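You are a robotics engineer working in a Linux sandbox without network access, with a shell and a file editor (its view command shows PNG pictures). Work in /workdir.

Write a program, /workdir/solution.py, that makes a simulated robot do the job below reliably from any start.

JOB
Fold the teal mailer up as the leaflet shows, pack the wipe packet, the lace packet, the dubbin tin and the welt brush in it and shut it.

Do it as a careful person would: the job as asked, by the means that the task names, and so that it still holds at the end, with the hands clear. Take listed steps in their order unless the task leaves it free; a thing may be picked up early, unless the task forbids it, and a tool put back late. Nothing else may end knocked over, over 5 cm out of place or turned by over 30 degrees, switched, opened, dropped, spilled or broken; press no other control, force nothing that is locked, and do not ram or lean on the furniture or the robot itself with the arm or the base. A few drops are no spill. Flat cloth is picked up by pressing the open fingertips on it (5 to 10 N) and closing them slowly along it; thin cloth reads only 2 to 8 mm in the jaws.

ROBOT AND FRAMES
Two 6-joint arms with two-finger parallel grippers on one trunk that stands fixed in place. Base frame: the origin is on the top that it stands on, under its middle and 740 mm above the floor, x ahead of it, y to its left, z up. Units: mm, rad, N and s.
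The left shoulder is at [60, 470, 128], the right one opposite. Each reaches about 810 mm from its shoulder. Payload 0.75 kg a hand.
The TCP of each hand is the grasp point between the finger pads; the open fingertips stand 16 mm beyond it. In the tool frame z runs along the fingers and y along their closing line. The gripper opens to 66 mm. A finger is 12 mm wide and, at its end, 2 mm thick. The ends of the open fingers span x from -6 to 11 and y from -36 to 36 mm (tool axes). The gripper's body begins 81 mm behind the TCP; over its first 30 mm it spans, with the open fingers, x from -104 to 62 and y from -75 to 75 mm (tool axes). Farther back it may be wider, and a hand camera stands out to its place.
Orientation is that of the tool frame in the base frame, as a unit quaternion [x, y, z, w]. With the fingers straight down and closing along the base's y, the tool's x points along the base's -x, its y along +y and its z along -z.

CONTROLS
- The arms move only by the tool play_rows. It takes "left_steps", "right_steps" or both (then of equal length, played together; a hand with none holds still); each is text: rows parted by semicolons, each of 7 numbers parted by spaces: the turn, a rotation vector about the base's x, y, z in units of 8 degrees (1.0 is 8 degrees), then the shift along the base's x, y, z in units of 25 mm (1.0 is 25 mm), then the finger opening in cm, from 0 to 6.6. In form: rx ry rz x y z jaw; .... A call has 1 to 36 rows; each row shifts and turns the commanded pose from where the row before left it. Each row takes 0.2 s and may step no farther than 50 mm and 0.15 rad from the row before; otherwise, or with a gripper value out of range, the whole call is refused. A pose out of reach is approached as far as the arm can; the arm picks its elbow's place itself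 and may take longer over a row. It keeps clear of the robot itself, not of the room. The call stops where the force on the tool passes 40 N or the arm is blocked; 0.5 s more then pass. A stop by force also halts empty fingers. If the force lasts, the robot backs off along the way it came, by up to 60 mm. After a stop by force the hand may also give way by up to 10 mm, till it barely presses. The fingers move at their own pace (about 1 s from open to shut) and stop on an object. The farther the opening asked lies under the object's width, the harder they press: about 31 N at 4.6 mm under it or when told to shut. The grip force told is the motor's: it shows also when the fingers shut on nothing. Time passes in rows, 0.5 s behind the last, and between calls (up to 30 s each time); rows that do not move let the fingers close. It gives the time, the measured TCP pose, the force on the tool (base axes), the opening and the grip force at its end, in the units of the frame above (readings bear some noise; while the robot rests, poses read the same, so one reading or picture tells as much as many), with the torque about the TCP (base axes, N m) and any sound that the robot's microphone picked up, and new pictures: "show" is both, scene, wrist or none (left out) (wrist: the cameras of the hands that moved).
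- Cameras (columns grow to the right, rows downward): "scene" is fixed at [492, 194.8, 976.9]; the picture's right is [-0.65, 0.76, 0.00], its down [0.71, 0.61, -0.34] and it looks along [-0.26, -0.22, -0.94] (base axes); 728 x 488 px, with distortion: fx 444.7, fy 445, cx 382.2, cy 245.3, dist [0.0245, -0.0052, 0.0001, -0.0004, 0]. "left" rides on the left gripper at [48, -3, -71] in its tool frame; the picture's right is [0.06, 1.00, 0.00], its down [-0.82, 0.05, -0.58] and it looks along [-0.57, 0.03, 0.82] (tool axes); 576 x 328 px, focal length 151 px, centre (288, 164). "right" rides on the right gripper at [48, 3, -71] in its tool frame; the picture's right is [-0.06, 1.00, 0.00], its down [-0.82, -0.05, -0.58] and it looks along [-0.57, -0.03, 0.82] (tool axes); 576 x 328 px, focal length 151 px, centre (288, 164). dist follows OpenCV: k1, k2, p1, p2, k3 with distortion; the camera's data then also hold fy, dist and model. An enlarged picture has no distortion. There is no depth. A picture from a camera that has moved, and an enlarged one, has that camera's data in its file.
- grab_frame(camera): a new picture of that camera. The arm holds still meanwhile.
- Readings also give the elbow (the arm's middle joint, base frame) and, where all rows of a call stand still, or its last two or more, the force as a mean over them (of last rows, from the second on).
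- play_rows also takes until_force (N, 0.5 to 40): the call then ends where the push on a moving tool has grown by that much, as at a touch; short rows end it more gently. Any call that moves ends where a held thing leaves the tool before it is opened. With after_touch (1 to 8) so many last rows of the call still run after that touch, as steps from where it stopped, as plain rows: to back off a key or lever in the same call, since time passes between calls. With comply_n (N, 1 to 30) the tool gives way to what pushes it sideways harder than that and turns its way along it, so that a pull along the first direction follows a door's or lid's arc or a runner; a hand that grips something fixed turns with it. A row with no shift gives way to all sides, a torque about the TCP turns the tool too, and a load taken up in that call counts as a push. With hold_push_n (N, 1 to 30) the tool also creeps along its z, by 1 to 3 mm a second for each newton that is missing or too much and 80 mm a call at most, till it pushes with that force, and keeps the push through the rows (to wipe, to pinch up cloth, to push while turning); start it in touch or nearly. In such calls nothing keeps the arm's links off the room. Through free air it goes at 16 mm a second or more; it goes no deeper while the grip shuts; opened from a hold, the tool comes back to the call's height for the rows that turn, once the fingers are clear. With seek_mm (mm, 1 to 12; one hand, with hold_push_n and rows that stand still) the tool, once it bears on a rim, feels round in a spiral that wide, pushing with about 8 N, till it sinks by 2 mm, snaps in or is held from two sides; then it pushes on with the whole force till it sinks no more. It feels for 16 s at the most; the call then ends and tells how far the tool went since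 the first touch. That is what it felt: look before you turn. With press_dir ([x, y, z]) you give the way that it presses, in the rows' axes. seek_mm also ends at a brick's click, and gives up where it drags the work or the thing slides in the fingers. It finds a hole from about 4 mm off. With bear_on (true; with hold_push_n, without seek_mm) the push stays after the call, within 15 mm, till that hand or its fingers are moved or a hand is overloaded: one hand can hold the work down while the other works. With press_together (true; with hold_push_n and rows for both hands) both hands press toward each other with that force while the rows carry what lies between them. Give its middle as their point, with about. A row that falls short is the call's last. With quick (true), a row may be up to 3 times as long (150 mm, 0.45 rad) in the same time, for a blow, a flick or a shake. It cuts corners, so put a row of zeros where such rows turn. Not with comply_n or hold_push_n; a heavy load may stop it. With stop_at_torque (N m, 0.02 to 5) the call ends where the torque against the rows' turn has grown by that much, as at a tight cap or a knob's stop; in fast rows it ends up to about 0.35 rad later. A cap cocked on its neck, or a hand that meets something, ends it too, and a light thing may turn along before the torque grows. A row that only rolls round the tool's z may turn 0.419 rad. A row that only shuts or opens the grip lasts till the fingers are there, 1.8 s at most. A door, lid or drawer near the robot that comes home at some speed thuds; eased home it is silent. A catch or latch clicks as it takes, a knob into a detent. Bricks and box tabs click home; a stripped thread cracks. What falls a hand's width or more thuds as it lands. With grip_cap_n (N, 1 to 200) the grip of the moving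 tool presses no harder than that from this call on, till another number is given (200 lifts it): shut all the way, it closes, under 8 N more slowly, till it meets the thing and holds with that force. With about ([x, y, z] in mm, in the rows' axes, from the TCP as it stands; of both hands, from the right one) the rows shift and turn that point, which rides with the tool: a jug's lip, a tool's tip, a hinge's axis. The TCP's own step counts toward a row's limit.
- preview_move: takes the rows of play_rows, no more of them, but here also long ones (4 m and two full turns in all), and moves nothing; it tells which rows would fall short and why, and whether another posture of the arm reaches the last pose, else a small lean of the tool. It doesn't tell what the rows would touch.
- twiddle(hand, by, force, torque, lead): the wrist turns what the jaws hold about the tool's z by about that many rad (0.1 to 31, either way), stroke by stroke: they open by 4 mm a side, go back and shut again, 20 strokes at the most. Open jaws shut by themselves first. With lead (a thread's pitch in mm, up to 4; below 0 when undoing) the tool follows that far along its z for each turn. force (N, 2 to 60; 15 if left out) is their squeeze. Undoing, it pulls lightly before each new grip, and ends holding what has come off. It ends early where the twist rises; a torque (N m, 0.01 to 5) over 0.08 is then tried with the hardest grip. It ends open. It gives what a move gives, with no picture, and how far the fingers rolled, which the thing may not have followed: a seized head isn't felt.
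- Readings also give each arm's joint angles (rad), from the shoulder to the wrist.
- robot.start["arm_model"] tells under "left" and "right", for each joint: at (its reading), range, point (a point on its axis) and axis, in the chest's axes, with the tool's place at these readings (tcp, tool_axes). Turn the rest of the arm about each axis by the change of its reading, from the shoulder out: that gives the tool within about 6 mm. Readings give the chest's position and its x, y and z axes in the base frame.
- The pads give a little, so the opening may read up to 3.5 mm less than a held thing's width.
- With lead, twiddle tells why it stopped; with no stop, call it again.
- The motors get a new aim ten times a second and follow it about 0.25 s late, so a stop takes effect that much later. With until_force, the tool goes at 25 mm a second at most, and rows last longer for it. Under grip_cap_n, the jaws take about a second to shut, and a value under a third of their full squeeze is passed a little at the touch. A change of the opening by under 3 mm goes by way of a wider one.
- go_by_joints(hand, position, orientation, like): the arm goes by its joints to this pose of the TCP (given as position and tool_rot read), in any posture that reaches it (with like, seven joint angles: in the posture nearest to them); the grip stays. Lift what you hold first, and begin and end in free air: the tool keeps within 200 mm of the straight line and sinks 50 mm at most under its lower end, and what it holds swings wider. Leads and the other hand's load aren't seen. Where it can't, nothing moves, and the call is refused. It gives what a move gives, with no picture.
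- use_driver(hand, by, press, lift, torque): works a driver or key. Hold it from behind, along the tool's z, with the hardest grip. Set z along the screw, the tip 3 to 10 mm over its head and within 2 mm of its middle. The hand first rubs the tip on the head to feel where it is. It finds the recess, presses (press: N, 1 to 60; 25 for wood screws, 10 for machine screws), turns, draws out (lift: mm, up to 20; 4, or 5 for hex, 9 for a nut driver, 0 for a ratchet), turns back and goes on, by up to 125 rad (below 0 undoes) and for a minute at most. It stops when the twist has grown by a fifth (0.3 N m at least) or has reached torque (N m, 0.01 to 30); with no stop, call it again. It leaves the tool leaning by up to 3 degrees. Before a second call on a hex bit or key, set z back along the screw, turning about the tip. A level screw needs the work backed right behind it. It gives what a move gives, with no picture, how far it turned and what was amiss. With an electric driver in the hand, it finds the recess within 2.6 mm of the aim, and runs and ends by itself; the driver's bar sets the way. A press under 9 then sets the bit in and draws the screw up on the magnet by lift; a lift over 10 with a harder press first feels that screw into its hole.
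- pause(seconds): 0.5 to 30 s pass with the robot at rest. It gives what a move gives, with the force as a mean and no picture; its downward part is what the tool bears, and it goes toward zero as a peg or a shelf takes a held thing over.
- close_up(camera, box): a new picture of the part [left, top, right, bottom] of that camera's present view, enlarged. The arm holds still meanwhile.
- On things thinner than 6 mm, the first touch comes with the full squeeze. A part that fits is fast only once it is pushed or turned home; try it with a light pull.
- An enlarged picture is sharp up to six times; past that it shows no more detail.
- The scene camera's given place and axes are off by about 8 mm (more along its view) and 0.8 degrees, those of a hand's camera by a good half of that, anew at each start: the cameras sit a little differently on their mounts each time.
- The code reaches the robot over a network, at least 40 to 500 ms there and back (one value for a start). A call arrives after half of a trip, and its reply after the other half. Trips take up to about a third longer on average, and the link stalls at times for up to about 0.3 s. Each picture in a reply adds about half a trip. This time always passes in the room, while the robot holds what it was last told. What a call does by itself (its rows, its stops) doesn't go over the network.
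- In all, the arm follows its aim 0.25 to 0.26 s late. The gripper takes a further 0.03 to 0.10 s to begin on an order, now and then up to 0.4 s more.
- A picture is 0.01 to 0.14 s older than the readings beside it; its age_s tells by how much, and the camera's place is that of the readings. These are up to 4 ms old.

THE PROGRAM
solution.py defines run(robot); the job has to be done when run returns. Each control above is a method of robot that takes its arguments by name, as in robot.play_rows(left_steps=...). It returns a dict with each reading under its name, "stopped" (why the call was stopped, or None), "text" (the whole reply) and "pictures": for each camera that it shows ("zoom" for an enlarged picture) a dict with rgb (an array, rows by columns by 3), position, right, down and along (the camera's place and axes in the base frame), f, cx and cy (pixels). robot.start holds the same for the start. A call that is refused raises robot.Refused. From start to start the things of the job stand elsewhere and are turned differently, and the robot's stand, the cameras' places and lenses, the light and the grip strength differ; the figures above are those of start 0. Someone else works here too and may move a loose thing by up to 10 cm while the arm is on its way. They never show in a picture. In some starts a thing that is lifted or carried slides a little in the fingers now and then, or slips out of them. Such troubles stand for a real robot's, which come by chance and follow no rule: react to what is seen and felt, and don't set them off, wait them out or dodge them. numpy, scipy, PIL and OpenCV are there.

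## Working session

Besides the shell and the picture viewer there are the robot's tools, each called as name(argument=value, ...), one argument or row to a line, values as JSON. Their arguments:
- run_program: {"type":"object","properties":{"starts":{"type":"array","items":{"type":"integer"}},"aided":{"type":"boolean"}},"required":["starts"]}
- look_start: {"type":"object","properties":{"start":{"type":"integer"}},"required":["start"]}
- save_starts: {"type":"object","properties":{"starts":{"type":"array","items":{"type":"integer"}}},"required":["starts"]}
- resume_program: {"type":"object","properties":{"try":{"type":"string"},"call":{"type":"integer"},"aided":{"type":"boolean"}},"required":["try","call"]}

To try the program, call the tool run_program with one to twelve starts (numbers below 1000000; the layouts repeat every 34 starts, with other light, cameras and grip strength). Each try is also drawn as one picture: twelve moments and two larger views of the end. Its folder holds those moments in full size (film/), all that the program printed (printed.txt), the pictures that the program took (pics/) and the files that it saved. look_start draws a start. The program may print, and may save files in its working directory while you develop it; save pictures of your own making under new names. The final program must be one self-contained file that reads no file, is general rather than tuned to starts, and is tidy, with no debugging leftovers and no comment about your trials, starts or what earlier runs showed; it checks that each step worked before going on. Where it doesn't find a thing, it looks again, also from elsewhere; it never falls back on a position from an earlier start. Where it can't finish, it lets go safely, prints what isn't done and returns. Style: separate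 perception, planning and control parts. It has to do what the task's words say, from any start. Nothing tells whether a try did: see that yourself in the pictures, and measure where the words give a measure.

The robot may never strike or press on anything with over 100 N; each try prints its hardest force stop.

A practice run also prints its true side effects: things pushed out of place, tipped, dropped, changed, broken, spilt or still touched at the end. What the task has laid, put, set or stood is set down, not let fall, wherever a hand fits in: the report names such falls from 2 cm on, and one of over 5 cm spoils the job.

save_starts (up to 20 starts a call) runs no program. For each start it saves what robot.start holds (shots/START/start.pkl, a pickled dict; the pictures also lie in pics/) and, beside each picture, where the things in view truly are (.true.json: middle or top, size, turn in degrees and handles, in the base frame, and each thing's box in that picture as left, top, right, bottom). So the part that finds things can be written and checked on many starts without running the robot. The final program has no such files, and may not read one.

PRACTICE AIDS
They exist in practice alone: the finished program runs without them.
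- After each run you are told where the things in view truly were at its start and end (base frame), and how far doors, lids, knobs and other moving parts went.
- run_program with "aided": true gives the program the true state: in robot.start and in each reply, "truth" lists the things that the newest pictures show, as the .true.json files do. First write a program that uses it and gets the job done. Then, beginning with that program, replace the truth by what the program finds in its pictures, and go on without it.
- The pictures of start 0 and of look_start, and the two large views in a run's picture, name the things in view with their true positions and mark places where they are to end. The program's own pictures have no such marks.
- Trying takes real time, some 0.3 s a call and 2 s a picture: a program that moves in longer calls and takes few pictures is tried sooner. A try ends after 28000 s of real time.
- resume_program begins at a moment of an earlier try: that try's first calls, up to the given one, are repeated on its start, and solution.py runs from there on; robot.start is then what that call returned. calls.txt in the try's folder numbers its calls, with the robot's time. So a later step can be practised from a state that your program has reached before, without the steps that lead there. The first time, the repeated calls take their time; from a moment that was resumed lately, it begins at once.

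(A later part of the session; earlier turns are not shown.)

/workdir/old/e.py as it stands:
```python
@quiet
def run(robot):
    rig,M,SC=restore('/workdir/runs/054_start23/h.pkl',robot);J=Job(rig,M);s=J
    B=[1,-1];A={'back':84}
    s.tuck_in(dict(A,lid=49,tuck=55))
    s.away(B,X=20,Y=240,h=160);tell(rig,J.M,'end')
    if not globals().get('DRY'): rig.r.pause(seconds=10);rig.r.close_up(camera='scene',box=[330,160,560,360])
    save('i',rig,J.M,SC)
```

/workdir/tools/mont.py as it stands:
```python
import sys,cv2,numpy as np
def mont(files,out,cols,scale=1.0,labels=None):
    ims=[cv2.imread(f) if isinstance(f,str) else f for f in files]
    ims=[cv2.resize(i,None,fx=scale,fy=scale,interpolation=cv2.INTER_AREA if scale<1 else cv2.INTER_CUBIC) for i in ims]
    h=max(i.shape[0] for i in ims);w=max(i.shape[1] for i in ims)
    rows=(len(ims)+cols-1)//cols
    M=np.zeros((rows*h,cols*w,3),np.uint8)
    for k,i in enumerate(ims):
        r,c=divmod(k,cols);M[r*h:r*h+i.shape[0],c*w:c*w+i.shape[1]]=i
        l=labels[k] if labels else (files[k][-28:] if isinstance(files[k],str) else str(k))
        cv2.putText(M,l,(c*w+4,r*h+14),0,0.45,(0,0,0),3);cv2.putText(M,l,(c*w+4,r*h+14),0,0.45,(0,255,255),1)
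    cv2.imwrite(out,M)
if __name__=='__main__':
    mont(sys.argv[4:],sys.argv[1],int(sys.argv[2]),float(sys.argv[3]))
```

```bash
cd /workdir && cat src/8_steps.py
```

```text
# ======================================================================================
# The job's steps
#
# Each step looks first, does what is missing, and raises Trouble unless it then sees its result.
# ======================================================================================


def anywhere(name, low, high, step):
    return [{name: angle} for angle in np.arange(low, high + 0.1, step)]


def side_shapes(side):
    """How a side may stand: flat, more or less creased, or rolled in."""
    shapes = [(outer, min(bend, 50), max(bend - 50, 0)) for outer, bend in product(range(0, 81, 10), range(0, 121, 12))]
    return [{name + SIGN[side]: angle for name, angle in zip(("outer", "top", "inner"), shape)} for shape in shapes + [(90, 81, 99)]]


def expect(condition, complaint):
    if not condition:
        raise Trouble(complaint)


def is_near(place, goal, distance, degrees):
    return np.linalg.norm(place[:2, 3] - goal[:2, 3]) < distance and abs(yaw_of(inverse(goal) @ place)) < np.radians(degrees)


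class Job:
    def __init__(self, robot):
        self.rig = Rig(robot)
        self.lookout = Lookout(self.rig)
        self.mailer, self.look = self.lookout.mailer, self.lookout.look
        self.loose = list(self.lookout.things)

    def angle(self, name, side=None):
        return self.mailer.angles[name + SIGN.get(side, "")]

    # ---- moves that many steps share

    def go(self, sides, ways, settle=False, **options):
        """Move one hand or both along ways in the mailer's frame; `ways` may be a function of the side."""
        sides = np.atleast_1d(sides).tolist()
        plan = {side: ways(side) if callable(ways) else ways for side in sides}
        self.rig.move({side: [placed(way, side, self.mailer.place) for way in plan[side]] for side in sides}, **options)
        if settle:
            self.rig.settle(sides)

    def shifted(self, side, step, **more):
        """The way to a step from the hand's present goal."""
        here = placed(Way(inverse(self.mailer.place) @ self.rig.arm[side].goal), side, np.eye(4))
        return Way(pose(step) @ here.pose, **more)

    def away(self, sides=SIDES):
        self.go(sides, lambda side: [self.shifted(side, UP * max(1, 120 - put(self.rig.arm[side].goal, TIP)[2]))])
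        self.go(sides, [vantage()], speed=200)

    def grasp(self, side, ways, least, most):
        """Go through the ways with open jaws, shut them, and check by their width that they hold something."""
        self.go(side, ways, settle=True)
        self.go(side, [Way(jaw=0)], hold=3, grip_cap_n=200)
        expect(least < self.rig.arm[side].width < most, f"the {HAND[side]} hand closed to {self.rig.arm[side].width} mm")

    def let_go(self, side, jaw):
        self.go(side, [Way(rows=2), Way(jaw=jaw)], hold=3)
        self.go(side, [self.shifted(side, 60 * UP)])

    def take_front_wall(self, side, Y=22):
        self.grasp(side, [on_front_wall(self.angle("front"), 95, 40, Y, swing=True), on_front_wall(self.angle("front"), 42, 40, Y)], 0.3, 6)

    def take_side_wall(self, side, X=0):
        self.grasp(side, [on_side_wall(36, 105, X, swing=True), on_side_wall(36, 30, X)], 5, 13)

    def retreat(self):
        """After trouble: set down what is held, let go, and back both hands out along their fingers."""
        for side, arm in self.rig.arm.items():
            moves = [lambda: self.rig.move({side: [Way(rows=2), Way(jaw=max(arm.jaw, arm.width + 14))]}, hold=3, grip_cap_n=200),
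                     lambda: self.rig.move({side: [Way(arm.goal @ pose(-55 * UP))]}, speed=60),
                     lambda: self.away(side)]
            if arm.jaw == 0 and arm.width > 18:
                moves.insert(0, lambda: self.go(side, [self.shifted(side, UP * (4 - arm.tip()[2]))], until_force=8))
            for move in moves:
                try:
                    move()
                except Trouble as trouble:
                    print(f"while backing off: {trouble}")

    # ---- getting ready

    def survey(self):
        self.lookout.find_blank()
        self.lookout.calibrate()
        self.lookout.calibrate_scene()

    def clear_space(self):
        self.lookout.find_things(self.loose)
        areas = working_areas(self.mailer.place)
        for thing in self.loose:
            if room_around(thing, areas) < 10:
                side = self.pick_up(thing)
                place = parking_place(thing, self.rig.arm[side], areas, self.beside(thing))
                self.convey(side, pose(CARRY_HEIGHT * UP) @ place)
                self.set_down(thing, side, place)

    def centre_blank(self):
        self.away()
        self.look()
        if not is_near(self.mailer.place, FOLDING_PLACE, 10, 3):
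            press = pinning(0, 110, (0.25, 0), 8, EY)
            self.go(SIDES, press)
            self.mailer.place = FOLDING_PLACE
            self.go(SIDES, [press[-1], replace(press[-2], rows=8)], speed=50, spin=0.25, hold=2)
            self.away()
            self.look()
            expect(is_near(self.mailer.place, FOLDING_PLACE, 12, 4), "the blank did not slide to its place")

    # ---- folding

    def fold_back_ear(self, side):
        doubt = anywhere("back ear" + SIGN[side], 0, 112, 7)
        self.look(doubt)
        if self.angle("back ear", side) < 14:
            self.go(side, [nip_back_ear(0, 100, swing=True), nip_back_ear(0, 12), nip_back_ear(0, 5, speed=25)], settle=True)
            self.go(side, [nip_back_ear(0, speed=15), nip_back_ear(0, force=18, rows=2)])
            self.go(side, [nip_back_ear(0, 0, 18, True)], hold=2, grip_cap_n=9)
            self.go(side, [nip_back_ear(angle, 0, 20, True) for angle in (12.5, 25, 37.5, 50)], spin=0.4)
            self.go(side, [nip_back_ear(50, 1, 0, True, rows=2), nip_back_ear(50, 3), nip_back_ear(50, 4)], hold=2, grip_cap_n=200)
            self.go(side, [nip_back_ear(50, 12), nip_back_ear(25, 70)])
            self.away(side)
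            self.look(doubt)
            expect(self.angle("back ear", side) >= 14, "the ear stayed flat")
        if self.angle("back ear", side) < 80:
            self.go(-side, pinning(-25, 42, (0, -0.35), 16), hold=1)
            self.look()
            approach, sweep = back_ear_sweep(self.angle("back ear", side))
            self.go(side, approach, settle=True)
            self.go(side, sweep, speed=60)
            self.away()
            self.look(doubt)
            expect(self.angle("back ear", side) >= 80, "the ear sprang back")

    def fold_front_wall(self):
        doubts = [anywhere("front", 0, 100, 5)] + [anywhere("front ear" + sign, -60, 30, 10) for sign in SIGN.values()]
        pin = pinning(-20, 22, (0.35, -0.2), 14, EY)
        self.look(*doubts)
        if self.angle("front") < 14:
            ear = on_back_ear(0, 0, 0, 24)
            self.grasp(RIGHT, [on_back_ear(0, 0, 40, 110, swing=True), replace(ear, jaw=40)], 0.3, 6)
            self.go(RIGHT, [tipped(ear, -290 * EX, -EY, 6.5)], speed=40, settle=True)
            self.go(LEFT, [behind_front_wall(40, 110, jaw=66, swing=True), behind_front_wall(7, 80, jaw=66)], settle=True)
            self.go(LEFT, [behind_front_wall(10, 49, jaw=66, speed=30)])
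            self.go(RIGHT, [ear], speed=40)
            self.let_go(RIGHT, 30)
            self.go(RIGHT, pin, hold=1)
            self.go(LEFT, front_wall_start(), speed=40)
            self.away()
            self.look(*doubts)
            expect(self.angle("front") >= 14, "the front wall stayed flat")
        if self.angle("front") < 77:
            self.go(RIGHT, pin, hold=1)
            self.look()
            approach, over, back = front_wall_sweep(self.angle("front"))
            self.go(LEFT, approach, settle=True)
            self.go(LEFT, over, speed=40)
            for force in (12, 17, 22):
                self.go(LEFT, [behind_front_wall(172, 46, force, rows=2)], hold=2)
                if self.rig.arm[LEFT].lag()[2] > -8:
                    break
            self.go(LEFT, back)
            self.away()
            self.look(*doubts)
            expect(self.angle("front") >= 77, "the front wall sprang back")

    def fold_front_ear(self, side):
        doubt = anywhere("front ear" + SIGN[side], -60, 110, 10)
        self.look(doubt)
        if self.angle("front ear", side) < 80:
            self.take_front_wall(-side, 40)
            self.go(-side, [Way(push=-12 * UP, rows=2)])
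            self.go(side, front_ear_sweep(self.angle("front")))
            self.let_go(-side, 40)
            self.away()
            self.look(doubt)
            expect(self.angle("front ear", side) >= 80, "the ear sprang back")

    def is_creased(self, side):
        return self.angle("outer", side) > 30 and self.angle("top", side) + self.angle("inner", side) > 30

    def is_rolled(self, side):
        return self.angle("outer", side) > 84 and self.angle("top", side) + self.angle("inner", side) > 160

    def crease_side(self, side):
        """The other hand tilts the mailer for the fingers to get under the flat side, and then holds it down."""
        self.look(side_shapes(side))
        if self.is_creased(side):
            return
        if self.is_rolled(-side):
            self.take_side_wall(-side)
            holding, line = on_side_wall(0), (OUTER * EY, -EX, 7.5)
        else:
            self.take_front_wall(-side)
            holding, line = on_front_wall(self.angle("front"), 42, 0), (-290 * EX, -EY, 8.5)
        if self.angle("outer", side) < 20:
            self.go(-side, [tipped(holding, *line)], speed=50, settle=True)
        self.go(side, [behind_side(35, 0, 0, 110, swing=True), behind_side(7.5, 0, 0, 71)], settle=True)
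        self.go(side, [behind_side(8.5, 0, 0, 45, speed=40)])
        self.go(-side, [holding, replace(holding, push=-14 * UP, rows=2)], speed=40)
        self.go(side, side_sweep(), speed=50)
        self.let_go(-side, 36)
        self.away()
        self.look(side_shapes(side))
        expect(self.is_creased(side), "the side wall's top is not creased")

    def bring(self, goal):
        """Slide the mailer to a place, held by its left side wall or, until that stands, by its front wall."""
        self.look()
        if is_near(self.mailer.place, goal, 6, 3):
            return
        side = LEFT if self.is_rolled(LEFT) else RIGHT
        (self.take_side_wall if side == LEFT else self.take_front_wall)(side)
        self.rig.move({side: [Way(goal @ inverse(self.mailer.place) @ self.rig.arm[side].goal)]}, speed=70)
        self.mailer.place = goal
        self.rig.settle([side])
        self.let_go(side, 30)
        self.away(side)
        self.look()
        expect(is_near(self.mailer.place, goal, 9, 5), "the mailer did not get to its place")

    def raise_back_wall(self):
        """Ends with the right hand holding the wall up by its ear."""
        self.go(LEFT, pinning(-14, 42, (-0.05, -0.05), 18, EY - EX, 40), hold=1)
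        self.look(anywhere("back", 0, 60, 3))
        start = self.angle("back")
        self.grasp(RIGHT, [raising_back_wall(start, 30, 100, swing=True), raising_back_wall(start, 30)], 0.3, 6)
        self.go(RIGHT, [raising_back_wall(back) for back in (*np.linspace(start, 62, 9)[1:], 65)], speed=40, grip_cap_n=20)
        self.go(LEFT, [self.shifted(LEFT, 6 * UP, rows=2), self.shifted(LEFT, (15, 15, 40)), self.shifted(LEFT, (25, 45, 125)), vantage()])
        self.go(RIGHT, [raising_back_wall(back) for back in (72, 78)], speed=40)
        self.mailer.angles["back"] = 72
        self.straighten_back_wall()

    def straighten_back_wall(self):
        arm = self.rig.arm[RIGHT]
        for _ in range(4):
            self.look(anywhere("back", 50, 100, 2))
            short = 87.5 - self.angle("back")
            if abs(short) < 1.5 and arm.push[2] < 0:
                return
            turned = hinged(put(self.mailer.place, BACK * EX), self.mailer.place[:3, 1], np.radians(short)) @ arm.true()
            self.rig.move({RIGHT: [Way(pose(arm.lag()[2] * UP) @ turned, push=(1, 0, -6), rows=2)]}, speed=30)
        expect(abs(short) < 4, "the back wall does not stand upright")

    def roll_side(self, side):
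        """Roll a creased side over the ears and squeeze it until its tabs take; the other hand holds the box."""
        arm, clicks = self.rig.arm[side], self.rig.clicks
        ready, roll = rolling_side()
        self.go(side, ready, settle=True)
        self.go(side, roll, speed=50, grip_cap_n=200)
        for _ in range(4):
            self.go(side, [on_side_wall(22, 20)], speed=40, hold=2)
            self.go(side, [on_side_wall(0, 20)], hold=4)
            if arm.width < 10.5:
                break
        expect(arm.width < 10.5, "the inner wall did not come down")
        for _ in range(3):
            self.go(side, [on_side_wall(24, 20), on_side_wall(24, 26, rows=3)])
            self.go(side, [on_side_wall(0, 26)], hold=6, grip_cap_n=7)
            self.go(side, [on_side_wall(0, 24, push=-14 * UP, rows=5)], hold=3)
            self.go(side, [on_side_wall(0, 20, rows=2), on_side_wall(26, 20)], hold=2, grip_cap_n=200)
            if self.rig.clicks >= clicks + 2:
                break
        self.go(side, [on_side_wall(26, 90)])
        self.let_go(-side, 26)
        self.away()
        self.look(side_shapes(side), anywhere("back", 40, 94, 3))
        expect(self.is_rolled(side), "the tabs did not take")

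    def roll_first_side(self):
        self.look(side_shapes(LEFT), anywhere("back", 0, 90, 3))
        if not self.is_rolled(LEFT):
            self.bring(RAISING_PLACE)
            self.raise_back_wall()
            self.roll_side(LEFT)

    def roll_second_side(self):
        self.look(side_shapes(RIGHT))
        if not self.is_rolled(RIGHT):
            self.take_side_wall(LEFT)
            self.go(LEFT, [Way(push=-12 * UP, rows=2)])
            self.look()
            self.roll_side(RIGHT)

    # ---- packing

    def beside(self, thing):
        return [other for other in self.loose if other is not thing and other.place is not None]

    def pick_up(self, thing):
        """Take a thing from the table and lift it a little; returns the side of the hand that holds it."""
        self.lookout.find_things([thing])
        side = LEFT if thing.place[1, 3] > 0 else RIGHT
        arm = self.rig.arm[side]

        def over(place, height, jaw=66, **more):
            return Way(pose(height * UP) @ place @ GRIP, jaw, **more)

        for _ in range(3):
            options = grips(thing, arm, self.beside(thing))
            expect(options, f"the {thing.name} is out of reach")
            grip, thing.place = options[0], None
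            self.go(side, [self.shifted(side, UP * max(1, 120 - arm.tip()[2]))])
            self.rig.move({side: [over(grip, 110, swing=True), over(grip, 40)]})
            self.rig.settle([side])
            thing.place = self.lookout.sight(thing, side, grip, 110)
            expect(thing.place is not None, f"the {thing.name} is not where it was")
            seen = min(grips(thing, arm, []), key=lambda place: abs(yaw_of(inverse(grip) @ place)), default=None)
            if seen is not None and is_near(seen, grip, 20, 12):
                break
        else:
            raise Trouble(f"the {thing.name} does not keep its place")
        thing.place = None
        opening = min(66, thing.size[1] + 24)
        self.rig.move({side: [over(seen, 24, opening)]})
        self.rig.settle([side])
        self.rig.move({side: [over(seen, 0, opening)]}, speed=50)
        expect(arm.lag()[2] > -6, f"the fingers came down on the {thing.name}")
        self.rig.move({side: [Way(jaw=0)]}, hold=3, grip_cap_n=200)
        expect(-6 < arm.width - thing.size[1] < 3, f"the fingers missed the {thing.name}")
        self.rig.move({side: [over(seen, CARRY_HEIGHT, 0)]}, speed=80)
        thing.place = seen
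        return side

    def convey(self, side, goal):
        """Carry the held thing level to a frame, turning it the way round that the wrist can."""
        arm = self.rig.arm[side]
        start = arm.goal @ inverse(GRIP)
        half_turned = arm.true((arm.aim + arm.reach(goal @ GRIP)) / 2) @ inverse(GRIP)
        middle = pose((start[:3, 3] + goal[:3, 3]) / 2, turn(UP, yaw_of(half_turned)))
        self.rig.move({side: [Way(middle @ GRIP), Way(goal @ GRIP)]})

    def set_down(self, thing, side, place):
        arm = self.rig.arm[side]
        expect(arm.width > thing.size[1] - 6, f"the {thing.name} slipped out")
        self.rig.move({side: [Way(pose(8 * UP) @ place @ GRIP)]}, speed=60)
        self.rig.settle([side], 1.5)
        self.rig.move({side: [Way(pose(-1.5 * UP) @ place @ GRIP, speed=30), Way(jaw=min(66, thing.size[1] + 9))]}, hold=3)
        self.rig.move({side: [Way(pose(40 * UP) @ place @ GRIP), Way(pose(75 * UP) @ place @ GRIP, 66)]}, speed=80)
        thing.place = self.lookout.sight(thing, side, place, 20)
        expect(thing.place is not None, f"the {thing.name} does not lie where it was put")

    def pack(self, name):
        thing = next(thing for thing in self.loose if thing.name == name)
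        self.look()
        side = self.pick_up(thing)
        place = self.mailer.place @ PACKING[name]
        waiting = self.mailer.place @ pose([0, 250 * side, CARRY_HEIGHT])
        self.convey(side, waiting)
        self.rig.move({side: [Way(self.mailer.place @ pose([0, 160 * side, 80]) @ GRIP), Way(pose((80 - place[2, 3]) * UP) @ place @ GRIP)]})
        self.set_down(thing, side, place)
        self.loose.remove(thing)
        self.away(side)

    # ---- shutting

    def lid_angles(self):
        return anywhere("lid", 0, 105, 3), anywhere("tuck", 0, 100, 10), *(anywhere("wing" + sign, 0, 100, 10) for sign in SIGN.values())

    def crease_tuck(self):
        self.look(*self.lid_angles())
        if self.angle("tuck") < 42:
            self.take_side_wall(LEFT, 30)
            self.go(LEFT, [Way(push=-15 * UP, rows=2)])
            self.look()
            angles, start = self.mailer.angles, self.angle("tuck")
            self.grasp(RIGHT, [on_tuck(angles, start, 40, 70, swing=True), on_tuck(angles, start, 40)], 0.3, 6)
            self.go(RIGHT, [on_tuck(angles, tuck) for tuck in (*np.linspace(start, 120, 7)[1:], 120, 90, 60)], spin=0.5)
            self.go(RIGHT, [on_tuck(angles, 60, 30)], hold=2)
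            self.go(RIGHT, [on_tuck(angles, 60, 30, 60)])
            self.let_go(LEFT, 30)
            self.away()
            self.look(*self.lid_angles())
            expect(self.angle("tuck") >= 42, "the tuck flap sprang back")

    def wings_are_in(self):
        return self.angle("lid") > 35 and min(self.angle("wing", side) for side in SIDES) > 75

    def fold_wings(self):
        """Crease the lid by its flat wings, fold these, and lower the lid until they stand inside the side walls."""
        self.look(*self.lid_angles())
        if self.wings_are_in():
            return
        angles, lid = dict(self.mailer.angles), self.angle("lid")
        self.go(SIDES, lambda side: [on_wing(angles, self.angle("wing", side), lid, 40, back, swing=bool(back)) for back in (70, 0)], settle=True)
        self.go(SIDES, [Way(jaw=0)], hold=4, grip_cap_n=200)
        expect(all(arm.width > 0.3 for arm in self.rig.arm.values()), "the fingers missed a wing")
        if lid < 30:
            stages = [(0, a, 4) for a in (20, 35, 50, 65, 76, 84, 84)] + [(0, 70, 2), (0, 55, 2), (5, 40, 2), (20, 28, 2), (45, 22, 2)]
            self.go(SIDES, [on_wing(angles, wing, lid, down=down) for wing, lid, down in stages], spin=0.5)
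        self.go(SIDES, [on_wing(angles, wing, 20, down=3) for wing in (60, 72, 84, 90, 95)], spin=0.5)
        self.go(SIDES, [on_wing(angles, 95, lid, down=3) for lid in (27, 34, 41, 47)], spin=0.4)
        self.go(SIDES, [on_wing(angles, 90, 47, rows=2), on_wing(angles, 90, 47, 14)], hold=3)
        self.go(SIDES, [on_wing(angles, *p) for p in ((90, 46, 14, 20), (90, 42, 14, 45), (50, 30, 14, 80))])
        self.away()
        self.look(*self.lid_angles())
        expect(self.wings_are_in(), "the wings are not inside")

    def shut_lid(self):
        """Lead the tuck flap in behind the front wall, and press the lid home."""
        self.look(*self.lid_angles())
        angles, lid, tuck = dict(self.mailer.angles), self.angle("lid"), self.angle("tuck")
        approach, press = backstop()
        self.go(LEFT, approach, settle=True)
        self.go(LEFT, press)
        self.go(RIGHT, [astride_tuck(angles, lid, tuck, 50, swing=True), astride_tuck(angles, lid, tuck, 6)], settle=True)
        stages = ((lid, tuck), (lid + 2, 68), (52, 80), (55, 92), (58, 102), (61, 108), (66, 108), (71, 106), (76, 103), (79, 100))
        self.rig.follow(RIGHT, [placed(astride_tuck(angles, *stage), RIGHT, self.mailer.place) for stage in stages])
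        self.go(RIGHT, [astride_tuck(angles, 79, 100, wider=6, push=-3 * UP, rows=4), pressing_lid(angles, 80, 48, 3, speed=50)])
        self.go(RIGHT, [pressing_lid(angles, 88, 70, 4), pressing_lid(angles, 96, 85, 5), pressing_lid(angles, 96, 85, 12, rows=2)], speed=40, hold=2)
        self.go(RIGHT, [pressing_lid(angles, 96, 85, rows=2), pressing_lid(angles, 90, 85, height=60)])
        self.go(LEFT, [self.shifted(LEFT, (-3, 0, 4), rows=2), self.shifted(LEFT, (-12, 20, 20)), self.shifted(LEFT, (-15, 70, 90))])
        self.away()
        self.rig.take(self.rig.robot.pause(seconds=5))
        self.look(*self.lid_angles())
        expect(self.angle("back") + self.angle("lid") > 174, "the lid stands open")

    def steps(self):
        yield "find the blank", self.survey
        yield "make room", self.clear_space
        yield "slide the blank between the hands", self.centre_blank
        for side in SIDES:
            yield f"fold the {HAND[side]} back ear", partial(self.fold_back_ear, side)
        yield "fold the front wall", self.fold_front_wall
        for side in SIDES:
            yield f"fold the {HAND[side]} front ear", partial(self.fold_front_ear, side)
        yield "crease the left side", partial(self.crease_side, LEFT)
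        yield "raise the back wall and roll the left side in", self.roll_first_side
        yield "bring the mailer back", partial(self.bring, ROLLING_PLACE)
        yield "crease the right side", partial(self.crease_side, RIGHT)
        yield "roll the right side in", self.roll_second_side
        yield "bring the box nearer", partial(self.bring, SHUTTING_PLACE)
        for name in PACKING:
            yield f"pack the {name}", partial(self.pack, name)
        yield "fold the tuck flap", self.crease_tuck
        yield "fold the wings in", self.fold_wings
        yield "shut the lid", self.shut_lid


TRIES = 4


def attempt(job, title, step):
    for _ in range(TRIES):
        try:
            step()
            return True
        except Trouble as trouble:
            print(f"{title}: {trouble}")
            job.retreat()
    return False


def run(robot):
    job = Job(robot)
    steps = list(job.steps())
    for done, (title, step) in enumerate(steps):
        if not attempt(job, title, step):
            print("Not done:", "; ".join(title for title, _ in steps[done:]))
            return
    print("The mailer is folded, packed and shut.")
```

```bash
cd /workdir && cat dev/hooks.py dev/e.py mk lg build.py tools/sub.py; ls runs | tail -30
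```

```text
# ---- dev hooks (never in the final file)
import pickle,os,time,sys,builtins,traceback,json
np.set_printoptions(precision=1,suppress=True,linewidth=200)
DEV=dict(views=[],told={},truth={},log=None,last={})
def note(*a): builtins.print(*a,file=DEV['log'],flush=True)
def vs(v,d=0): return '('+' '.join('%.*f'%(d,x) for x in v)+')'
def short(n): return n.replace('front ','f').replace('back ','b')
def true_angles(things):
    A={}
    for t in things:
        if 'now' in t and t['name'].startswith('teal mailer '):
            n=t['name'][12:];sd='+' if 'right' in n else '-' if 'left' in n else ''
            n=n.replace('right ','').replace('left ','').replace(' wall','').replace('wall ','').replace('lid w','w').replace(' flap','')
            A[n+sd]=t['now']
    return A
def true_place():
    m=DEV['truth'].get('teal mailer')
    return None if m is None else planar(*m['centre'][:2],np.radians((m['yaw']-90+90)%180-90))
def place_error(P):
    T=true_place()
    return '' if T is None else 'err'+vs([*(P[:2,3]-T[:2,3]),np.degrees(yaw_of(P)-yaw_of(T))],1)
class Spy:
    def __init__(s,robot): s._r=robot;s.start=robot.start;s.Refused=robot.Refused;s._took(robot.start)
    def _took(s,r):
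        if 'time_s' in r: DEV['last']=r
        for t in r.get('truth',[]): DEV['truth'][t['name']]=t
        DEV['fresh']=r.get('truth',[])
        if r.get('stopped'): note('  STOP',r['stopped'][:70])
        if r.get('heard'): note('  HEARD',r['heard'])
        return r
    def __getattr__(s,n):
        f=getattr(s._r,n)
        return (lambda *a,**k:s._took(f(*a,**k))) if callable(f) else f
def calls(): return DEV['robot']._r._n-1+DEV.get('base',0)
def tell(rig,place,msg,sides=SIDES):
    r=DEV['last'];s=f"{msg} #{calls()} t{r['time_s']:.0f}";Mi=inverse(place)
    for k in sides:
        a=rig.arm[k];s+=f" {a.name[0]}{vs(put(Mi,a.tip()))} e{vs(Mi[:3,:3]@-a.lag())} F{vs(Mi[:3,:3]@r[a.name+'_ft_force'])} w{a.width:.0f}"
    m=DEV['truth'].get('teal mailer')
    if m:
        key=(*m['centre'],m['yaw'],m['tilt'])
        if key!=DEV.get('mkey'): s+=f" | {vs(m['centre'])} {m['yaw']-90:.0f} {m['tilt'] or ''}"
        DEV['mkey']=key
    ch={n:v for n,v in true_angles(DEV['truth'].values()).items() if abs(v-DEV['told'].get(n,0))>1.5};DEV['told'].update(ch)
    note(s,*[f"{short(n)}={v:.0f}" for n,v in sorted(ch.items())])
_view=Rig.view
def _spied_view(self,side=None,points=None):
    v=_view(self,side,points);v.index=len(DEV['views'])
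    DEV['views'].append(dict(side=side,pose=v.pose,call=calls(),by=sys._getframe(1).f_code.co_name,truth=dict(DEV['truth']),fresh=[t['name'] for t in DEV['fresh']],
        tool={k:(a.true(),a.width) for k,a in self.arm.items()}))
    return v
Rig.view=_spied_view
def dev(main):
    def run(robot):
        DEV['log']=open('log.txt','w');DEV['robot']=spy=Spy(robot);globals()['print']=note;t0=time.time()
        try: main(spy)
        except Exception: note("\n".join(l[:170] for l in traceback.format_exc().splitlines()[-9:] if "^^" not in l and "~~" not in l))
        note('END t=%.0f real=%.0f cpu=%.0f'%(DEV['last']['time_s'],time.time()-t0,time.process_time()))
        pickle.dump({k:DEV.get(k) for k in ('views','looks')},open('views.pkl','wb'));DEV['log'].close()
    return run
def start_number(): return int(os.getcwd().split('start')[-1])
_go=Job.go
def _spied_go(self,sides,ways,**k):
    DEV['job']=self
    try: _go(self,sides,ways,**k)
    finally:
        f=sys._getframe(1)
        if f.f_code.co_name not in ('away','let_go'):
            tell(self.rig,self.mailer.place,f' {f.f_code.co_name[:12]}:{f.f_lineno}',np.atleast_1d(sides).tolist())
Job.go=_spied_go
_follow=Rig.follow
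def _spied_follow(self,side,ways,**k):
    for w in ways: _follow(self,side,[w],**k);tell(self,DEV['job'].mailer.place,'  follow'+vs(self.arm[side].push[:3]),[side])
Rig.follow=_spied_follow
_look=Lookout.look
def _spied_look(self,*doubts):
    m=self.mailer;rec=dict(place=m.place,angles=dict(m.angles),doubts=doubts,first=len(DEV['views']));DEV.setdefault('looks',[]).append(rec);t0=time.process_time()
    try: _look(self,*doubts)
    finally:
        rec['last']=len(DEV['views']);T=true_angles(DEV['truth'].values());names=[n for d in doubts for n in d[0]]
        note(f" LOOK{len(DEV['looks'])-1} #{calls()}",vs([*m.place[:2,3],np.degrees(yaw_of(m.place))]),place_error(m.place),'agree %.2f'%DEV.get('agree',0),
             *[f"{short(n)}={m.angles[n]:.0f}/{T.get(n,-999):.0f}" for n in PANELS if n in names or abs(m.angles[n]-T.get(n,0))>5],'cpu%.0f'%(time.process_time()-t0))
Lookout.look=_spied_look
_agree=Mailer.agreement
def _spied_agree(self,*a): DEV['agree']=_agree(self,*a);return DEV['agree']
Mailer.agreement=_spied_agree
_spot=spot
def spot(thing,view,*a):
    sc,P=_spot(thing,view,*a);t=DEV['truth'].get(thing.name)
    note(f' SPOT v{view.index}',thing.name,'%.2f'%sc,vs(P[:3,3]),'true '+vs(t['centre'])+f" dyaw {(np.degrees(yaw_of(P))-t['yaw']+90)%180-90:.0f} tilt {t['tilt']}" if t else '');return sc,P
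def save_state(job,i):
    lens={n:{k:v for k,v in vars(l).items() if k not in ('image','teal')} for n,l in job.rig.lens.items()}
    pickle.dump(dict(step=i,call=calls(),arms={k:vars(a) for k,a in job.rig.arm.items()},lens=lens,corr=job.rig.scene_correction,mailer=vars(job.mailer),
        things={t.name:t.place for t in job.lookout.things},loose=[t.name for t in job.loose],truth=DEV['truth']),open(f'state{i}.pkl','wb'))
def load_state(path,robot):
    S=pickle.load(open(path,'rb'));job=Job.__new__(Job);rig=job.rig=Rig.__new__(Rig);rig.robot=robot;rig.clicks=0;rig.scene_correction=S['corr'];rig.arm={};rig.lens={}
    for k,d in S['arms'].items(): rig.arm[k]=Arm.__new__(Arm);vars(rig.arm[k]).update(d)
    for k,d in S['lens'].items(): rig.lens[k]=View.__new__(View);vars(rig.lens[k]).update(d)
    job.lookout=Lookout(rig);job.mailer,job.look=job.lookout.mailer,job.lookout.look;vars(job.mailer).update(S['mailer'])
    for t in job.lookout.things: t.place=S['things'][t.name]
    job.loose=[t for t in job.lookout.things if t.name in S['loose']];DEV['base']=S['call'];DEV['truth']={**S['truth'],**DEV['truth']}
    return job,S['step']
def whole(robot,state=None,until=99,tries=None):
    job,first=load_state(state,robot) if state else (Job(robot),0);DEV['job']=job
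    if tries: globals()['TRIES']=tries
    for i,(title,step) in enumerate(job.steps()):
        if first<=i<until:
            save_state(job,i);note(f"STEP {i} {title} #{calls()} t{DEV['last']['time_s']:.0f}")
            if not attempt(job,title,step): note('GAVE UP at',i,title);return job
    save_state(job,min(until,i+1));note('DONE #%d'%calls(),*[f"{short(n)}={v:.0f}" for n,v in sorted(true_angles(DEV['truth'].values()).items())]);return job
@dev
def run(robot):
    n=start_number()
    if n==6:
        job,_=load_state('/workdir/runs/060_start6/state2.pkl',robot);job.away();job.look()
        press = pinning(0, 110, (0.25, 0), 8, EY);job.go(SIDES,press);P=job.mailer.place
        for t in (.25,.5,.75,1):
            job.mailer.place=blend(P,FOLDING_PLACE,t);job.go(SIDES,[press[-1]],speed=50,spin=.25);job.rig.view();tell(job.rig,job.mailer.place,'  seen')
        for f in (6,4,2,0):
            job.go(SIDES,[replace(press[-1],push=-f*UP,rows=2)]);job.rig.view();tell(job.rig,job.mailer.place,'  seen')
    else:
        job,_=load_state('/workdir/runs/060_start3/state9.pkl',robot);job.mailer.place=planar(258,-26,np.radians(-19));job.mailer.angles.update({'back':85,'outer+':90,'top+':81,'inner+':99})
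        DEV['base']=337
        for k,a in job.rig.arm.items(): a.read(robot.start);a.rest_here();a.jaw=66
        save_state(job,10);whole(robot,'state10.pkl',tries=2)
#!/bin/sh
cd /workdir && python3 build.py dev/hooks.py dev/e.py && python3 -m py_compile solution.py && rm -rf __pycache__
#!/bin/sh
# lg [pattern]: logs of the last run
cd /workdir; n=$(ls runs | tail -1 | cut -c1-3); for d in runs/${n}_*; do echo "== $d"; grep -E "${1:-.}" $d/log.txt; done
"""build.py [extra files]: src/*.py (+ extra dev files) -> solution.py"""
import sys,glob
def source(extra=()): return '\n\n'.join(open(f).read().strip('\n')+'\n' for f in sorted(glob.glob('/workdir/src/*.py'))+list(extra))
if __name__=='__main__': open('/workdir/solution.py','w').write(source(sys.argv[1:]))
def sub(p,a,b):
    s=open(p).read();assert s.count(a)==1,(a,s.count(a));open(p,'w').write(s.replace(a,b))
def between(p,a,b,new):
    s=open(p).read();assert s.count(a)==1,(a,s.count(a));i=s.index(a);j=s.index(b,i);open(p,'w').write(s[:i]+new+s[j:])
G,M,V,T,C,P,K,S=['/workdir/src/'+n+'.py' for n in '1_geometry 2_model 3_perception 4_things 5_control 6_planning 7_lookout 8_steps'.split()]
H='/workdir/dev/hooks.py'
045_start23
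046_start23
047_start23
048_start23
049_start23
050_start23
051_start23
052_start23
053_start23
054_start23
055_start23
056_start23
057_start23
058_start0
058_start2
058_start3
058_start30
058_start31
058_start8
059_start0
059_start23
059_start6
060_start0
060_start2
060_start23
060_start3
060_start6
060_start8
061_start6
062_start3
```

```bash
cd /workdir && cat runs/061_start6/log.txt; echo; cat runs/062_start3/log.txt | cut -c1-200
```

```text
 LOOK0 #63 (292 -22 -27) err(4.3 2.9 0.4) agree 0.87 cpu1
 run:1907 #64 t89 l(-2 109 5) e(-2 -1 0) F(4 -2 12) w50 r(-1 -110 6) e(-1 -0 1) F(0 -1 20) w50 | (288 -25 2) -27 
 run:1909 #65 t90 l(4 114 6) e(4 4 1) F(6 -4 6) w50 r(1 -109 6) e(1 1 1) F(0 6 8) w49 | (283 -23 2) -25 
  seen #66 t90 l(4 114 6) e(4 4 1) F(6 -4 6) w50 r(1 -109 6) e(1 1 1) F(0 6 8) w49
 run:1909 #67 t92 l(4 116 5) e(4 6 0) F(5 -3 6) w50 r(3 -109 6) e(3 1 1) F(2 4 9) w50 | (275 -20 2) -22 
  seen #68 t92 l(4 116 5) e(4 6 0) F(5 -3 6) w50 r(3 -109 6) e(3 1 1) F(2 4 9) w50
 run:1909 #69 t94 l(7 116 5) e(7 6 0) F(5 -1 7) w50 r(3 -110 6) e(3 -0 1) F(2 4 8) w50 | (265 -16 2) -19 
  seen #70 t94 l(7 116 5) e(7 6 0) F(5 -1 7) w50 r(3 -110 6) e(3 -0 1) F(2 4 8) w50
 run:1909 #71 t95 l(9 115 5) e(9 5 0) F(5 -4 7) w50 r(5 -113 6) e(5 -3 1) F(2 2 11) w50 | (256 -11 2) -15 
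  seen #72 t95 l(9 115 5) e(9 5 0) F(5 -4 7) w50 r(5 -113 6) e(5 -3 1) F(2 2 11) w50
 run:1911 #73 t96 l(3 113 5) e(3 3 0) F(1 2 2) w50 r(5 -112 6) e(5 -2 1) F(2 -3 3) w50 | (255 -11 2) -15 
  seen #74 t96 l(3 113 5) e(3 3 0) F(1 2 2) w50 r(5 -112 6) e(5 -2 1) F(2 -3 3) w50
 run:1911 #75 t98 l(-0 110 7) e(-0 -0 2) F(-0 2 0) w50 r(-1 -109 7) e(-1 1 2) F(0 -2 -2) w50 | (254 -10 2) -15 
  seen #76 t98 l(-0 110 7) e(-0 -0 2) F(-0 2 0) w50 r(-1 -109 7) e(-1 1 2) F(0 -2 -2) w50
 run:1911 #77 t99 l(0 108 8) e(0 -2 3) F(0 1 -0) w50 r(-1 -108 7) e(-1 2 2) F(-0 -2 -1) w50
  seen #78 t99 l(0 108 8) e(0 -2 3) F(0 1 -0) w50 r(-1 -108 7) e(-1 2 2) F(-0 -2 -1) w50
 run:1911 #79 t100 l(1 107 9) e(1 -3 4) F(0 -1 -0) w50 r(0 -107 8) e(0 3 3) F(0 0 -0) w50
  seen #80 t100 l(1 107 9) e(1 -3 4) F(0 -1 -0) w50 r(0 -107 8) e(0 3 3) F(0 0 -0) w50
END t=100 real=56 cpu=3

STEP 10 bring the mailer back #337 t579
 LOOK0 #340 (260 -25 -18) err(-1.4 -1.9 0.0) agree 0.94 back=83/-0 top+=81/70 inner+=99/107 cpu1
 grasp:1379 #346 t589 l(-0 94 29) e(-0 -1 -1) F(-0 -0 -2) w36 | (261 -23 2) -18  back=82 bear+=90 bear-=89 front=89 fear+=90 fear-=91 inner+=107 outer+=90 top+=70
 grasp:1380 #347 t591 l(-1 94 29) e(-1 -1 -1) F(1 -0 -1) w8 | (260 -25 2) -18  inner+=110
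 LOOK1 #359 (229 1 -1) err(-1.1 -1.5 0.3) agree 0.90 top+=81/69 inner+=99/110 cpu1
STEP 11 crease the right side #359 t604
 LOOK2 #362 (229 1 -1) err(-1.0 -1.4 0.3) agree 0.90 top+=81/69 inner+=99/110 outer-=1/0 top-=-0/0 inner-=-0/0 cpu2
 grasp:1379 #367 t616 l(-1 94 30) e(-1 -1 0) F(3 -4 -1) w36 | (230 2 2) -1 
 grasp:1380 #368 t618 l(-1 94 31) e(-1 -1 1) F(2 -4 -1) w8
 crease_side:1523 #373 t623 l(-0 98 32) e(-0 -0 -1) F(1 -0 1) w8 | (231 3 16) -1 7
 crease_side:1524 #379 t634 r(9 -236 15) e(1 1 1) F(1 -0 -3) w0 | (230 4 14) -1 7
 crease_side:1525 #380 t636 r(12 -214 12) e(4 -4 -1) F(-1 -9 2) w0 | (231 5 13) 0 7
 crease_side:1526 #381 t637 l(-0 96 31) e(-0 1 1) F(-1 1 23) w8 | (230 4 2) -1  inner-=6 outer-=11 top-=7
 crease_side:1527 #383 t648 r(7 -155 139) e(-1 1 0) F(2 3 -0) w0 | (231 4 2) -1  inner+=108 inner-=9 outer-=72 top+=72 top-=38
 LOOK3 #390 (229 1 -1) err(-1.6 -1.9 0.2) agree 0.89 top+=81/72 inner+=99/107 outer-=47/46 top-=41/38 inner-=5/9 cpu2
STEP 12 roll the right side in #390 t657
 LOOK4 #393 (229 1 -1) err(-1.6 -1.8 0.2) agree 0.88 top+=81/72 inner+=99/107 outer-=47/46 top-=41/38 inner-=4/9 cpu2
 grasp:1379 #398 t670 l(-0 95 29) e(-0 0 -1) F(3 -4 -0) w36 | (231 3 2) -1  outer-=46
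 grasp:1380 #399 t672 l(0 96 29) e(0 1 -1) F(1 -2 -0) w8 | (231 4 2) -1 
 roll_second_:1607 #400 t674 l(0 96 29) e(0 1 -1) F(0 -3 18) w8
 LOOK5 #403 (229 3 -0) err(-1.5 -0.6 0.5) agree 0.72 top+=81/73 inner+=99/107 cpu1
 roll_side:1575 #406 t681 r(0 -181 52) e(0 0 0) F(2 1 -2) w66 inner+=107 top+=74
 roll_side:1576 #407 t688 r(0 -90 25) e(0 1 4) F(1 2 3) w20 inner-=78 outer-=90 top-=86
 roll_side:1578 #408 t690 r(-1 -91 24) e(-1 4 4) F(-1 -1 2) w22
 roll_side:1579 #409 t692 r(-0 -94 24) e(-0 1 4) F(-2 -6 7) w8 | (232 6 2) -1  inner-=111 top-=69
 roll_side:1584 #410 t694 r(-2 -93 26) e(-2 2 -0) F(0 2 -4) w24 inner-=100
 roll_side:1585 #411 t697 r(-2 -93 28) e(-2 2 2) F(-1 -1 -0) w12 inner-=106
 roll_side:1586 #412 t700 r(-3 -94 17) e(-3 1 -7) F(1 6 7) w9 inner-=109 top-=71
 roll_side:1587 #413 t702 r(-4 -92 19) e(-4 3 -1) F(-0 1 -2) w26 inner+=105 inner-=107 top+=75
 roll_side:1584 #414 t703 r(-4 -93 25) e(-4 2 -1) F(-0 1 -2) w24
 roll_side:1585 #415 t707 r(-3 -94 27) e(-3 1 1) F(2 1 1) w8
 roll_side:1586 #416 t709 r(-2 -94 26) e(-2 1 2) F(-1 1 20) w9 inner-=103 top-=77
 roll_side:1587 #417 t711 r(-3 -91 27) e(-3 4 7) F(-0 -1 -1) w26
 roll_side:1584 #418 t713 r(-4 -93 29) e(-4 2 3) F(-1 -1 -2) w24
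 roll_side:1585 #419 t716 r(-4 -94 30) e(-4 1 4) F(-2 -3 -1) w9 | (232 6 2) 0 
 roll_side:1586 #420 t718 r(-4 -95 18) e(-4 0 -6) F(2 7 8) w9 inner-=101 top-=79
 roll_side:1587 #421 t720 r(-5 -92 21) e(-5 3 1) F(0 1 -1) w26
 roll_side:1590 #422 t722 r(-4 -93 90) e(-4 2 0) F(0 0 -1) w26
 LOOK6 #429 (230 4 -0) err(-1.5 -1.3 -0.4) agree 0.86 back=84/83 top+=81/76 outer-=90/90 top-=81/78 inner-=99/101 cpu2
STEP 13 bring the box nearer #429 t729
 LOOK7 #432 (230 4 -0) err(-1.5 -1.3 -0.4) agree 0.86 top+=81/76 cpu1
 grasp:1379 #436 t740 l(0 95 30) e(0 0 -0) F(3 -4 -1) w36 | (232 5 2) 0  inner+=103
 grasp:1380 #437 t742 l(-0 96 30) e(-0 1 0) F(2 -3 0) w8 | (232 6 2) 0 
 LOOK8 #446 (173 1 0) err(-1.4 -1.1 0.4) agree 0.86 cpu1
STEP 14 pack the wipe packet #446 t751
 LOOK9 #449 (173 1 0) err(-1.5 -1.2 0.4) agree 0.86 cpu1
 pick_up:1629 #450 t756 l(21 249 192) e(0 -0 1) F(-0 1 -2) w66 | (174 2 2) 0 
 SPOT v30 wipe packet 0.80 (380 425 0) true (382 429 9) dyaw -0 tilt 0
 SPOT v31 wipe packet 0.78 (166 -21 3) true (166 -28 12) dyaw -1 tilt 0
STEP 15 pack the lace packet #472 t794
 LOOK10 #475 (173 1 0) err(-1.5 -1.2 0.4) agree 0.86 cpu1
 pick_up:1629 #476 t797 l(19 249 193) e(-1 -1 2) F(-0 -1 -2) w66
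 SPOT v35 lace packet 0.72 (365 317 0) true (366 320 9) dyaw 0 tilt 0
 SPOT v36 lace packet 0.40 (166 31 3) true (166 33 12) dyaw 0 tilt 0
STEP 16 pack the dubbin tin #501 t833
 LOOK11 #504 (172 1 0) err(-1.6 -1.9 0.4) agree 0.86 cpu1
 pick_up:1629 #505 t836 r(71 -248 195) e(-2 0 4) F(-1 -0 -2) w66 | (174 3 2) 0 
 SPOT v40 dubbin tin 0.68 (418 -330 0) true (418 -331 9) dyaw 48 tilt 0
 SPOT v41 dubbin tin 0.51 (168 -28 20) true (170 -27 29) dyaw -12 tilt 0
STEP 17 pack the welt brush #527 t869
 LOOK12 #530 (172 1 0) err(-1.6 -1.9 0.5) agree 0.86 cpu1
 pick_up:1629 #531 t871 r(19 -248 194) e(-0 2 3) F(0 1 -2) w64
 SPOT v45 welt brush 0.73 (139 -280 0) true (139 -279 10) dyaw 0 tilt 0
 SPOT v46 welt brush 0.13 (167 32 20) true (171 33 30) dyaw 0 tilt 0
pack the welt brush: the welt brush does not lie where it was put
 LOOK13 #566 (172 1 0) err(-1.7 -1.9 0.4) agree 0.86 cpu1
 SPOT v50 welt brush 0.22 (202 30 0) true (171 33 30) dyaw -5 tilt 0
 SPOT v51 welt brush 0.25 (202 10 0) true (171 33 30) dyaw 0 tilt 0
 SPOT v52 welt brush 0.36 (198 60 0) true (171 33 30) dyaw 1 tilt 0
 pick_up:1629 #571 t926 l(43 328 201) e(2 -1 -0) F(-1 1 -1) w66
  HEARD click, click
 SPOT v53 welt brush 0.00 (228 36 0) true (173 51 30) dyaw -35 tilt 0
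pack the welt brush: the welt brush is not where it was
GAVE UP at 17 pack the welt brush
END t=948 real=537 cpu=25
```

```bash
cd /workdir && cat runs/059_*/log.txt runs/06[02]_*/log.txt | grep -o "agree [-0-9.]*" | sort | uniq -c | awk '{printf "%s:%s ", $3,$1}'; echo; grep -h -B3 "agree \(0\.[0-5]\|-\)" runs/060_*/log.txt | grep LOOK | cut -c1-170 | head -30; cat tools/L.py; cat tools/t8.py
```

```text
0.44:1 0.50:1 0.53:1 0.54:1 0.55:1 0.57:1 0.60:1 0.61:1 0.62:2 0.63:4 0.64:5 0.65:2 0.66:2 0.67:3 0.68:2 0.69:3 0.70:1 0.71:4 0.72:1 0.73:2 0.74:4 0.75:2 0.76:2 0.77:1 0.80:2 0.83:1 0.84:3 0.85:1 0.86:8 0.87:6 0.88:5 0.89:8 0.90:24 0.91:7 0.92:26 0.93:17 0.94:5 0.95:8 0.96:9 
 LOOK32 #370 (333 6 0) err(-1.5 -1.6 0.2) agree 0.44 back=56/83 top+=67/80 inner+=55/99 cpu1
 LOOK33 #383 (342 8 3) err(-0.9 -3.0 0.4) agree 0.53 back=85/91 lid=0/-10 top+=67/80 inner+=55/99 bear-=94/88 cpu1
 LOOK34 #387 (343 9 3) err(-1.7 -3.4 -0.2) agree 0.55 back=85/91 lid=0/-10 top+=67/80 inner+=55/99 cpu1
 LOOK35 #391 (344 9 3) err(-1.4 -3.1 -0.3) agree 0.54 back=85/91 lid=0/-10 fear+=84/90 top+=67/80 inner+=55/99 cpu1
 LOOK36 #395 (345 10 2) err(-1.5 -3.2 0.4) agree 0.57 back=86/91 lid=0/-10 top+=67/80 inner+=55/99 cpu1
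 LOOK37 #405 (221 7 6) err(-0.4 -5.8 0.1) agree 0.50 back=84/91 lid=0/-10 top+=65/80 inner+=54/99 bear-=94/85 cpu1
"""from L import * : the program's parts + helpers for offline tests"""
import sys,json,pickle,glob,time,os
sys.path[:0]=['/workdir','/workdir/tools']
for _f in sorted(glob.glob('/workdir/src/*.py')): exec(compile(open(_f).read(),_f,'exec'))
from mont import mont
np.set_printoptions(precision=1,suppress=True,linewidth=200)
def shot(n): return pickle.load(open(f'/workdir/shots/{n}/start.pkl','rb'))
def shot_truth(n):
    T={}
    for f in glob.glob(f'/workdir/shots/{n}/pics/*.true.json'): T.update({t['name']:t for t in json.load(open(f))['things']})
    return T
def load_pic(png):
    d=json.load(open(png[:-4]+'.json'));d['rgb']=cv2.imread(png)[...,::-1].copy();return d
def run_views(d):
    """views of a dev run, with their recorded poses"""
    D=pickle.load(open(d+'/views.pkl','rb'));files=[f for f in sorted(glob.glob(d+'/pics/*.png'),key=lambda f:int(os.path.basename(f).split('_')[0])) if '/000_' not in f]
    files=files[len(files)-len(D['views']):]
    for r,f in zip(D['views'],files): r['file']=f
    return D
def view_of(r):
    v=View(load_pic(r['file']));v.pose=r['pose'];return v
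from L import *
def err(th,P,t):
    dy=(np.degrees(yaw_of(P))-t['yaw']+90)%180-90
    return '(%4.0f %4.0f %3.0f)'%(*(P[:2,3]-t['centre'][:2]),0 if th.round else dy)
t0=time.time()
for n in range(0,34,2):
    s=shot(n);T=shot_truth(n);t=T['teal mailer'];v=View(s['pictures']['scene']);P=planar(*t['centre'][:2],np.radians(t['yaw']-90))
    m=Mailer(P);m.search(v,36,0);m.refine([v],8,{});v.pose=P@inverse(m.place)@v.pose
    out=[]
    for th in things_to_pack():
        sc,Q=spot(th,v,(-60,-600),(520,600));out.append('%s %.2f %s'%(th.name[:4],sc,err(th,Q,T[th.name])))
    print(n,*out)
print(time.time()-t0)
for d in ('058_start3','058_start30'):
    D=run_views('../runs/'+d)
    for r in D['views'][-16:]:
        v=view_of(r);T=r['truth'];tip=r['tool'][r['side']][0][:3,3]
        th=min(things_to_pack(),key=lambda th:np.linalg.norm(tip[:2]-T[th.name]['centre'][:2]));c=np.array(T[th.name]['centre'][:2])
        sc,Q=spot(th,v,c-110,c+110);print(th.name[:4],'%.2f'%sc,err(th,Q,T[th.name]),end=' | ')
    print()
```

```bash
cd /workdir && grep -il "someone\|slip\|moved" runs/*/printed.txt runs/*/calls.txt 2>/dev/null | head; ls runs/062_start3; head -c 1500 runs/062_start3/calls.txt
```

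```text
calls.txt
film
film.png
log.txt
pics
printed.txt
solution.py
state10.pkl
state11.pkl
state12.pkl
state13.pkl
state14.pkl
state15.pkl
state16.pkl
state17.pkl
views.pkl
1 0.2 s grab_frame
2 7.7 s go_by_joints
3 9.4 s go_by_joints
4 10.5 s play_rows
5 10.7 s grab_frame
6 11.4 s grab_frame
7 13.9 s play_rows
8 14.1 s grab_frame
9 14.8 s grab_frame
10 18.8 s play_rows
11 19.1 s grab_frame
12 19.5 s grab_frame
13 22.0 s play_rows
14 22.4 s grab_frame
15 23.1 s grab_frame
16 30.5 s play_rows
17 30.6 s grab_frame
18 31.2 s grab_frame
19 34.5 s play_rows
20 34.8 s grab_frame
21 35.5 s grab_frame
22 40.2 s play_rows
23 40.4 s grab_frame
24 41.0 s grab_frame
25 44.0 s play_rows
26 44.3 s grab_frame
27 44.9 s grab_frame
28 50.2 s play_rows
29 50.4 s close_up
30 51.9 s play_rows
31 52.2 s grab_frame
32 56.6 s play_rows
33 59.0 s play_rows
34 59.9 s play_rows
35 61.0 s play_rows
36 61.9 s play_rows
37 62.9 s play_rows
38 63.4 s close_up
39 65.3 s play_rows
40 66.1 s play_rows
41 67.1 s play_rows
42 68.1 s play_rows
43 69.1 s play_rows
44 70.5 s play_rows
45 72.4 s play_rows
46 73.6 s play_rows
47 75.5 s play_rows
48 76.7 s play_rows
49 78.8 s play_rows
50 80.9 s play_rows
51 81.2 s close_up
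52 82.7 s play_rows
53 85.2 s play_rows
54 85.5 s close_up
55 86.0 s close_up
56 86.3 s close_up
57 91.6 s play_rows
58 98.1 s play_rows
59 99.6 s play_rows
60 101.7 s play_rows
61 101.9 s close_up
62 102.3 s close_up
63 102.8 s close_up
64 105.6 s play_rows
65 107.3 s play_rows
66 108.3 s play_rows
67 109.5 s play_rows
68 111.6 s play_rows
69 113.2 s play_rows
70 114.2 s play_rows
71 115.5 s play_rows
72 116.5 s play_rows
73 117.5 s play_rows
74 117.8 s close_up
75 
```

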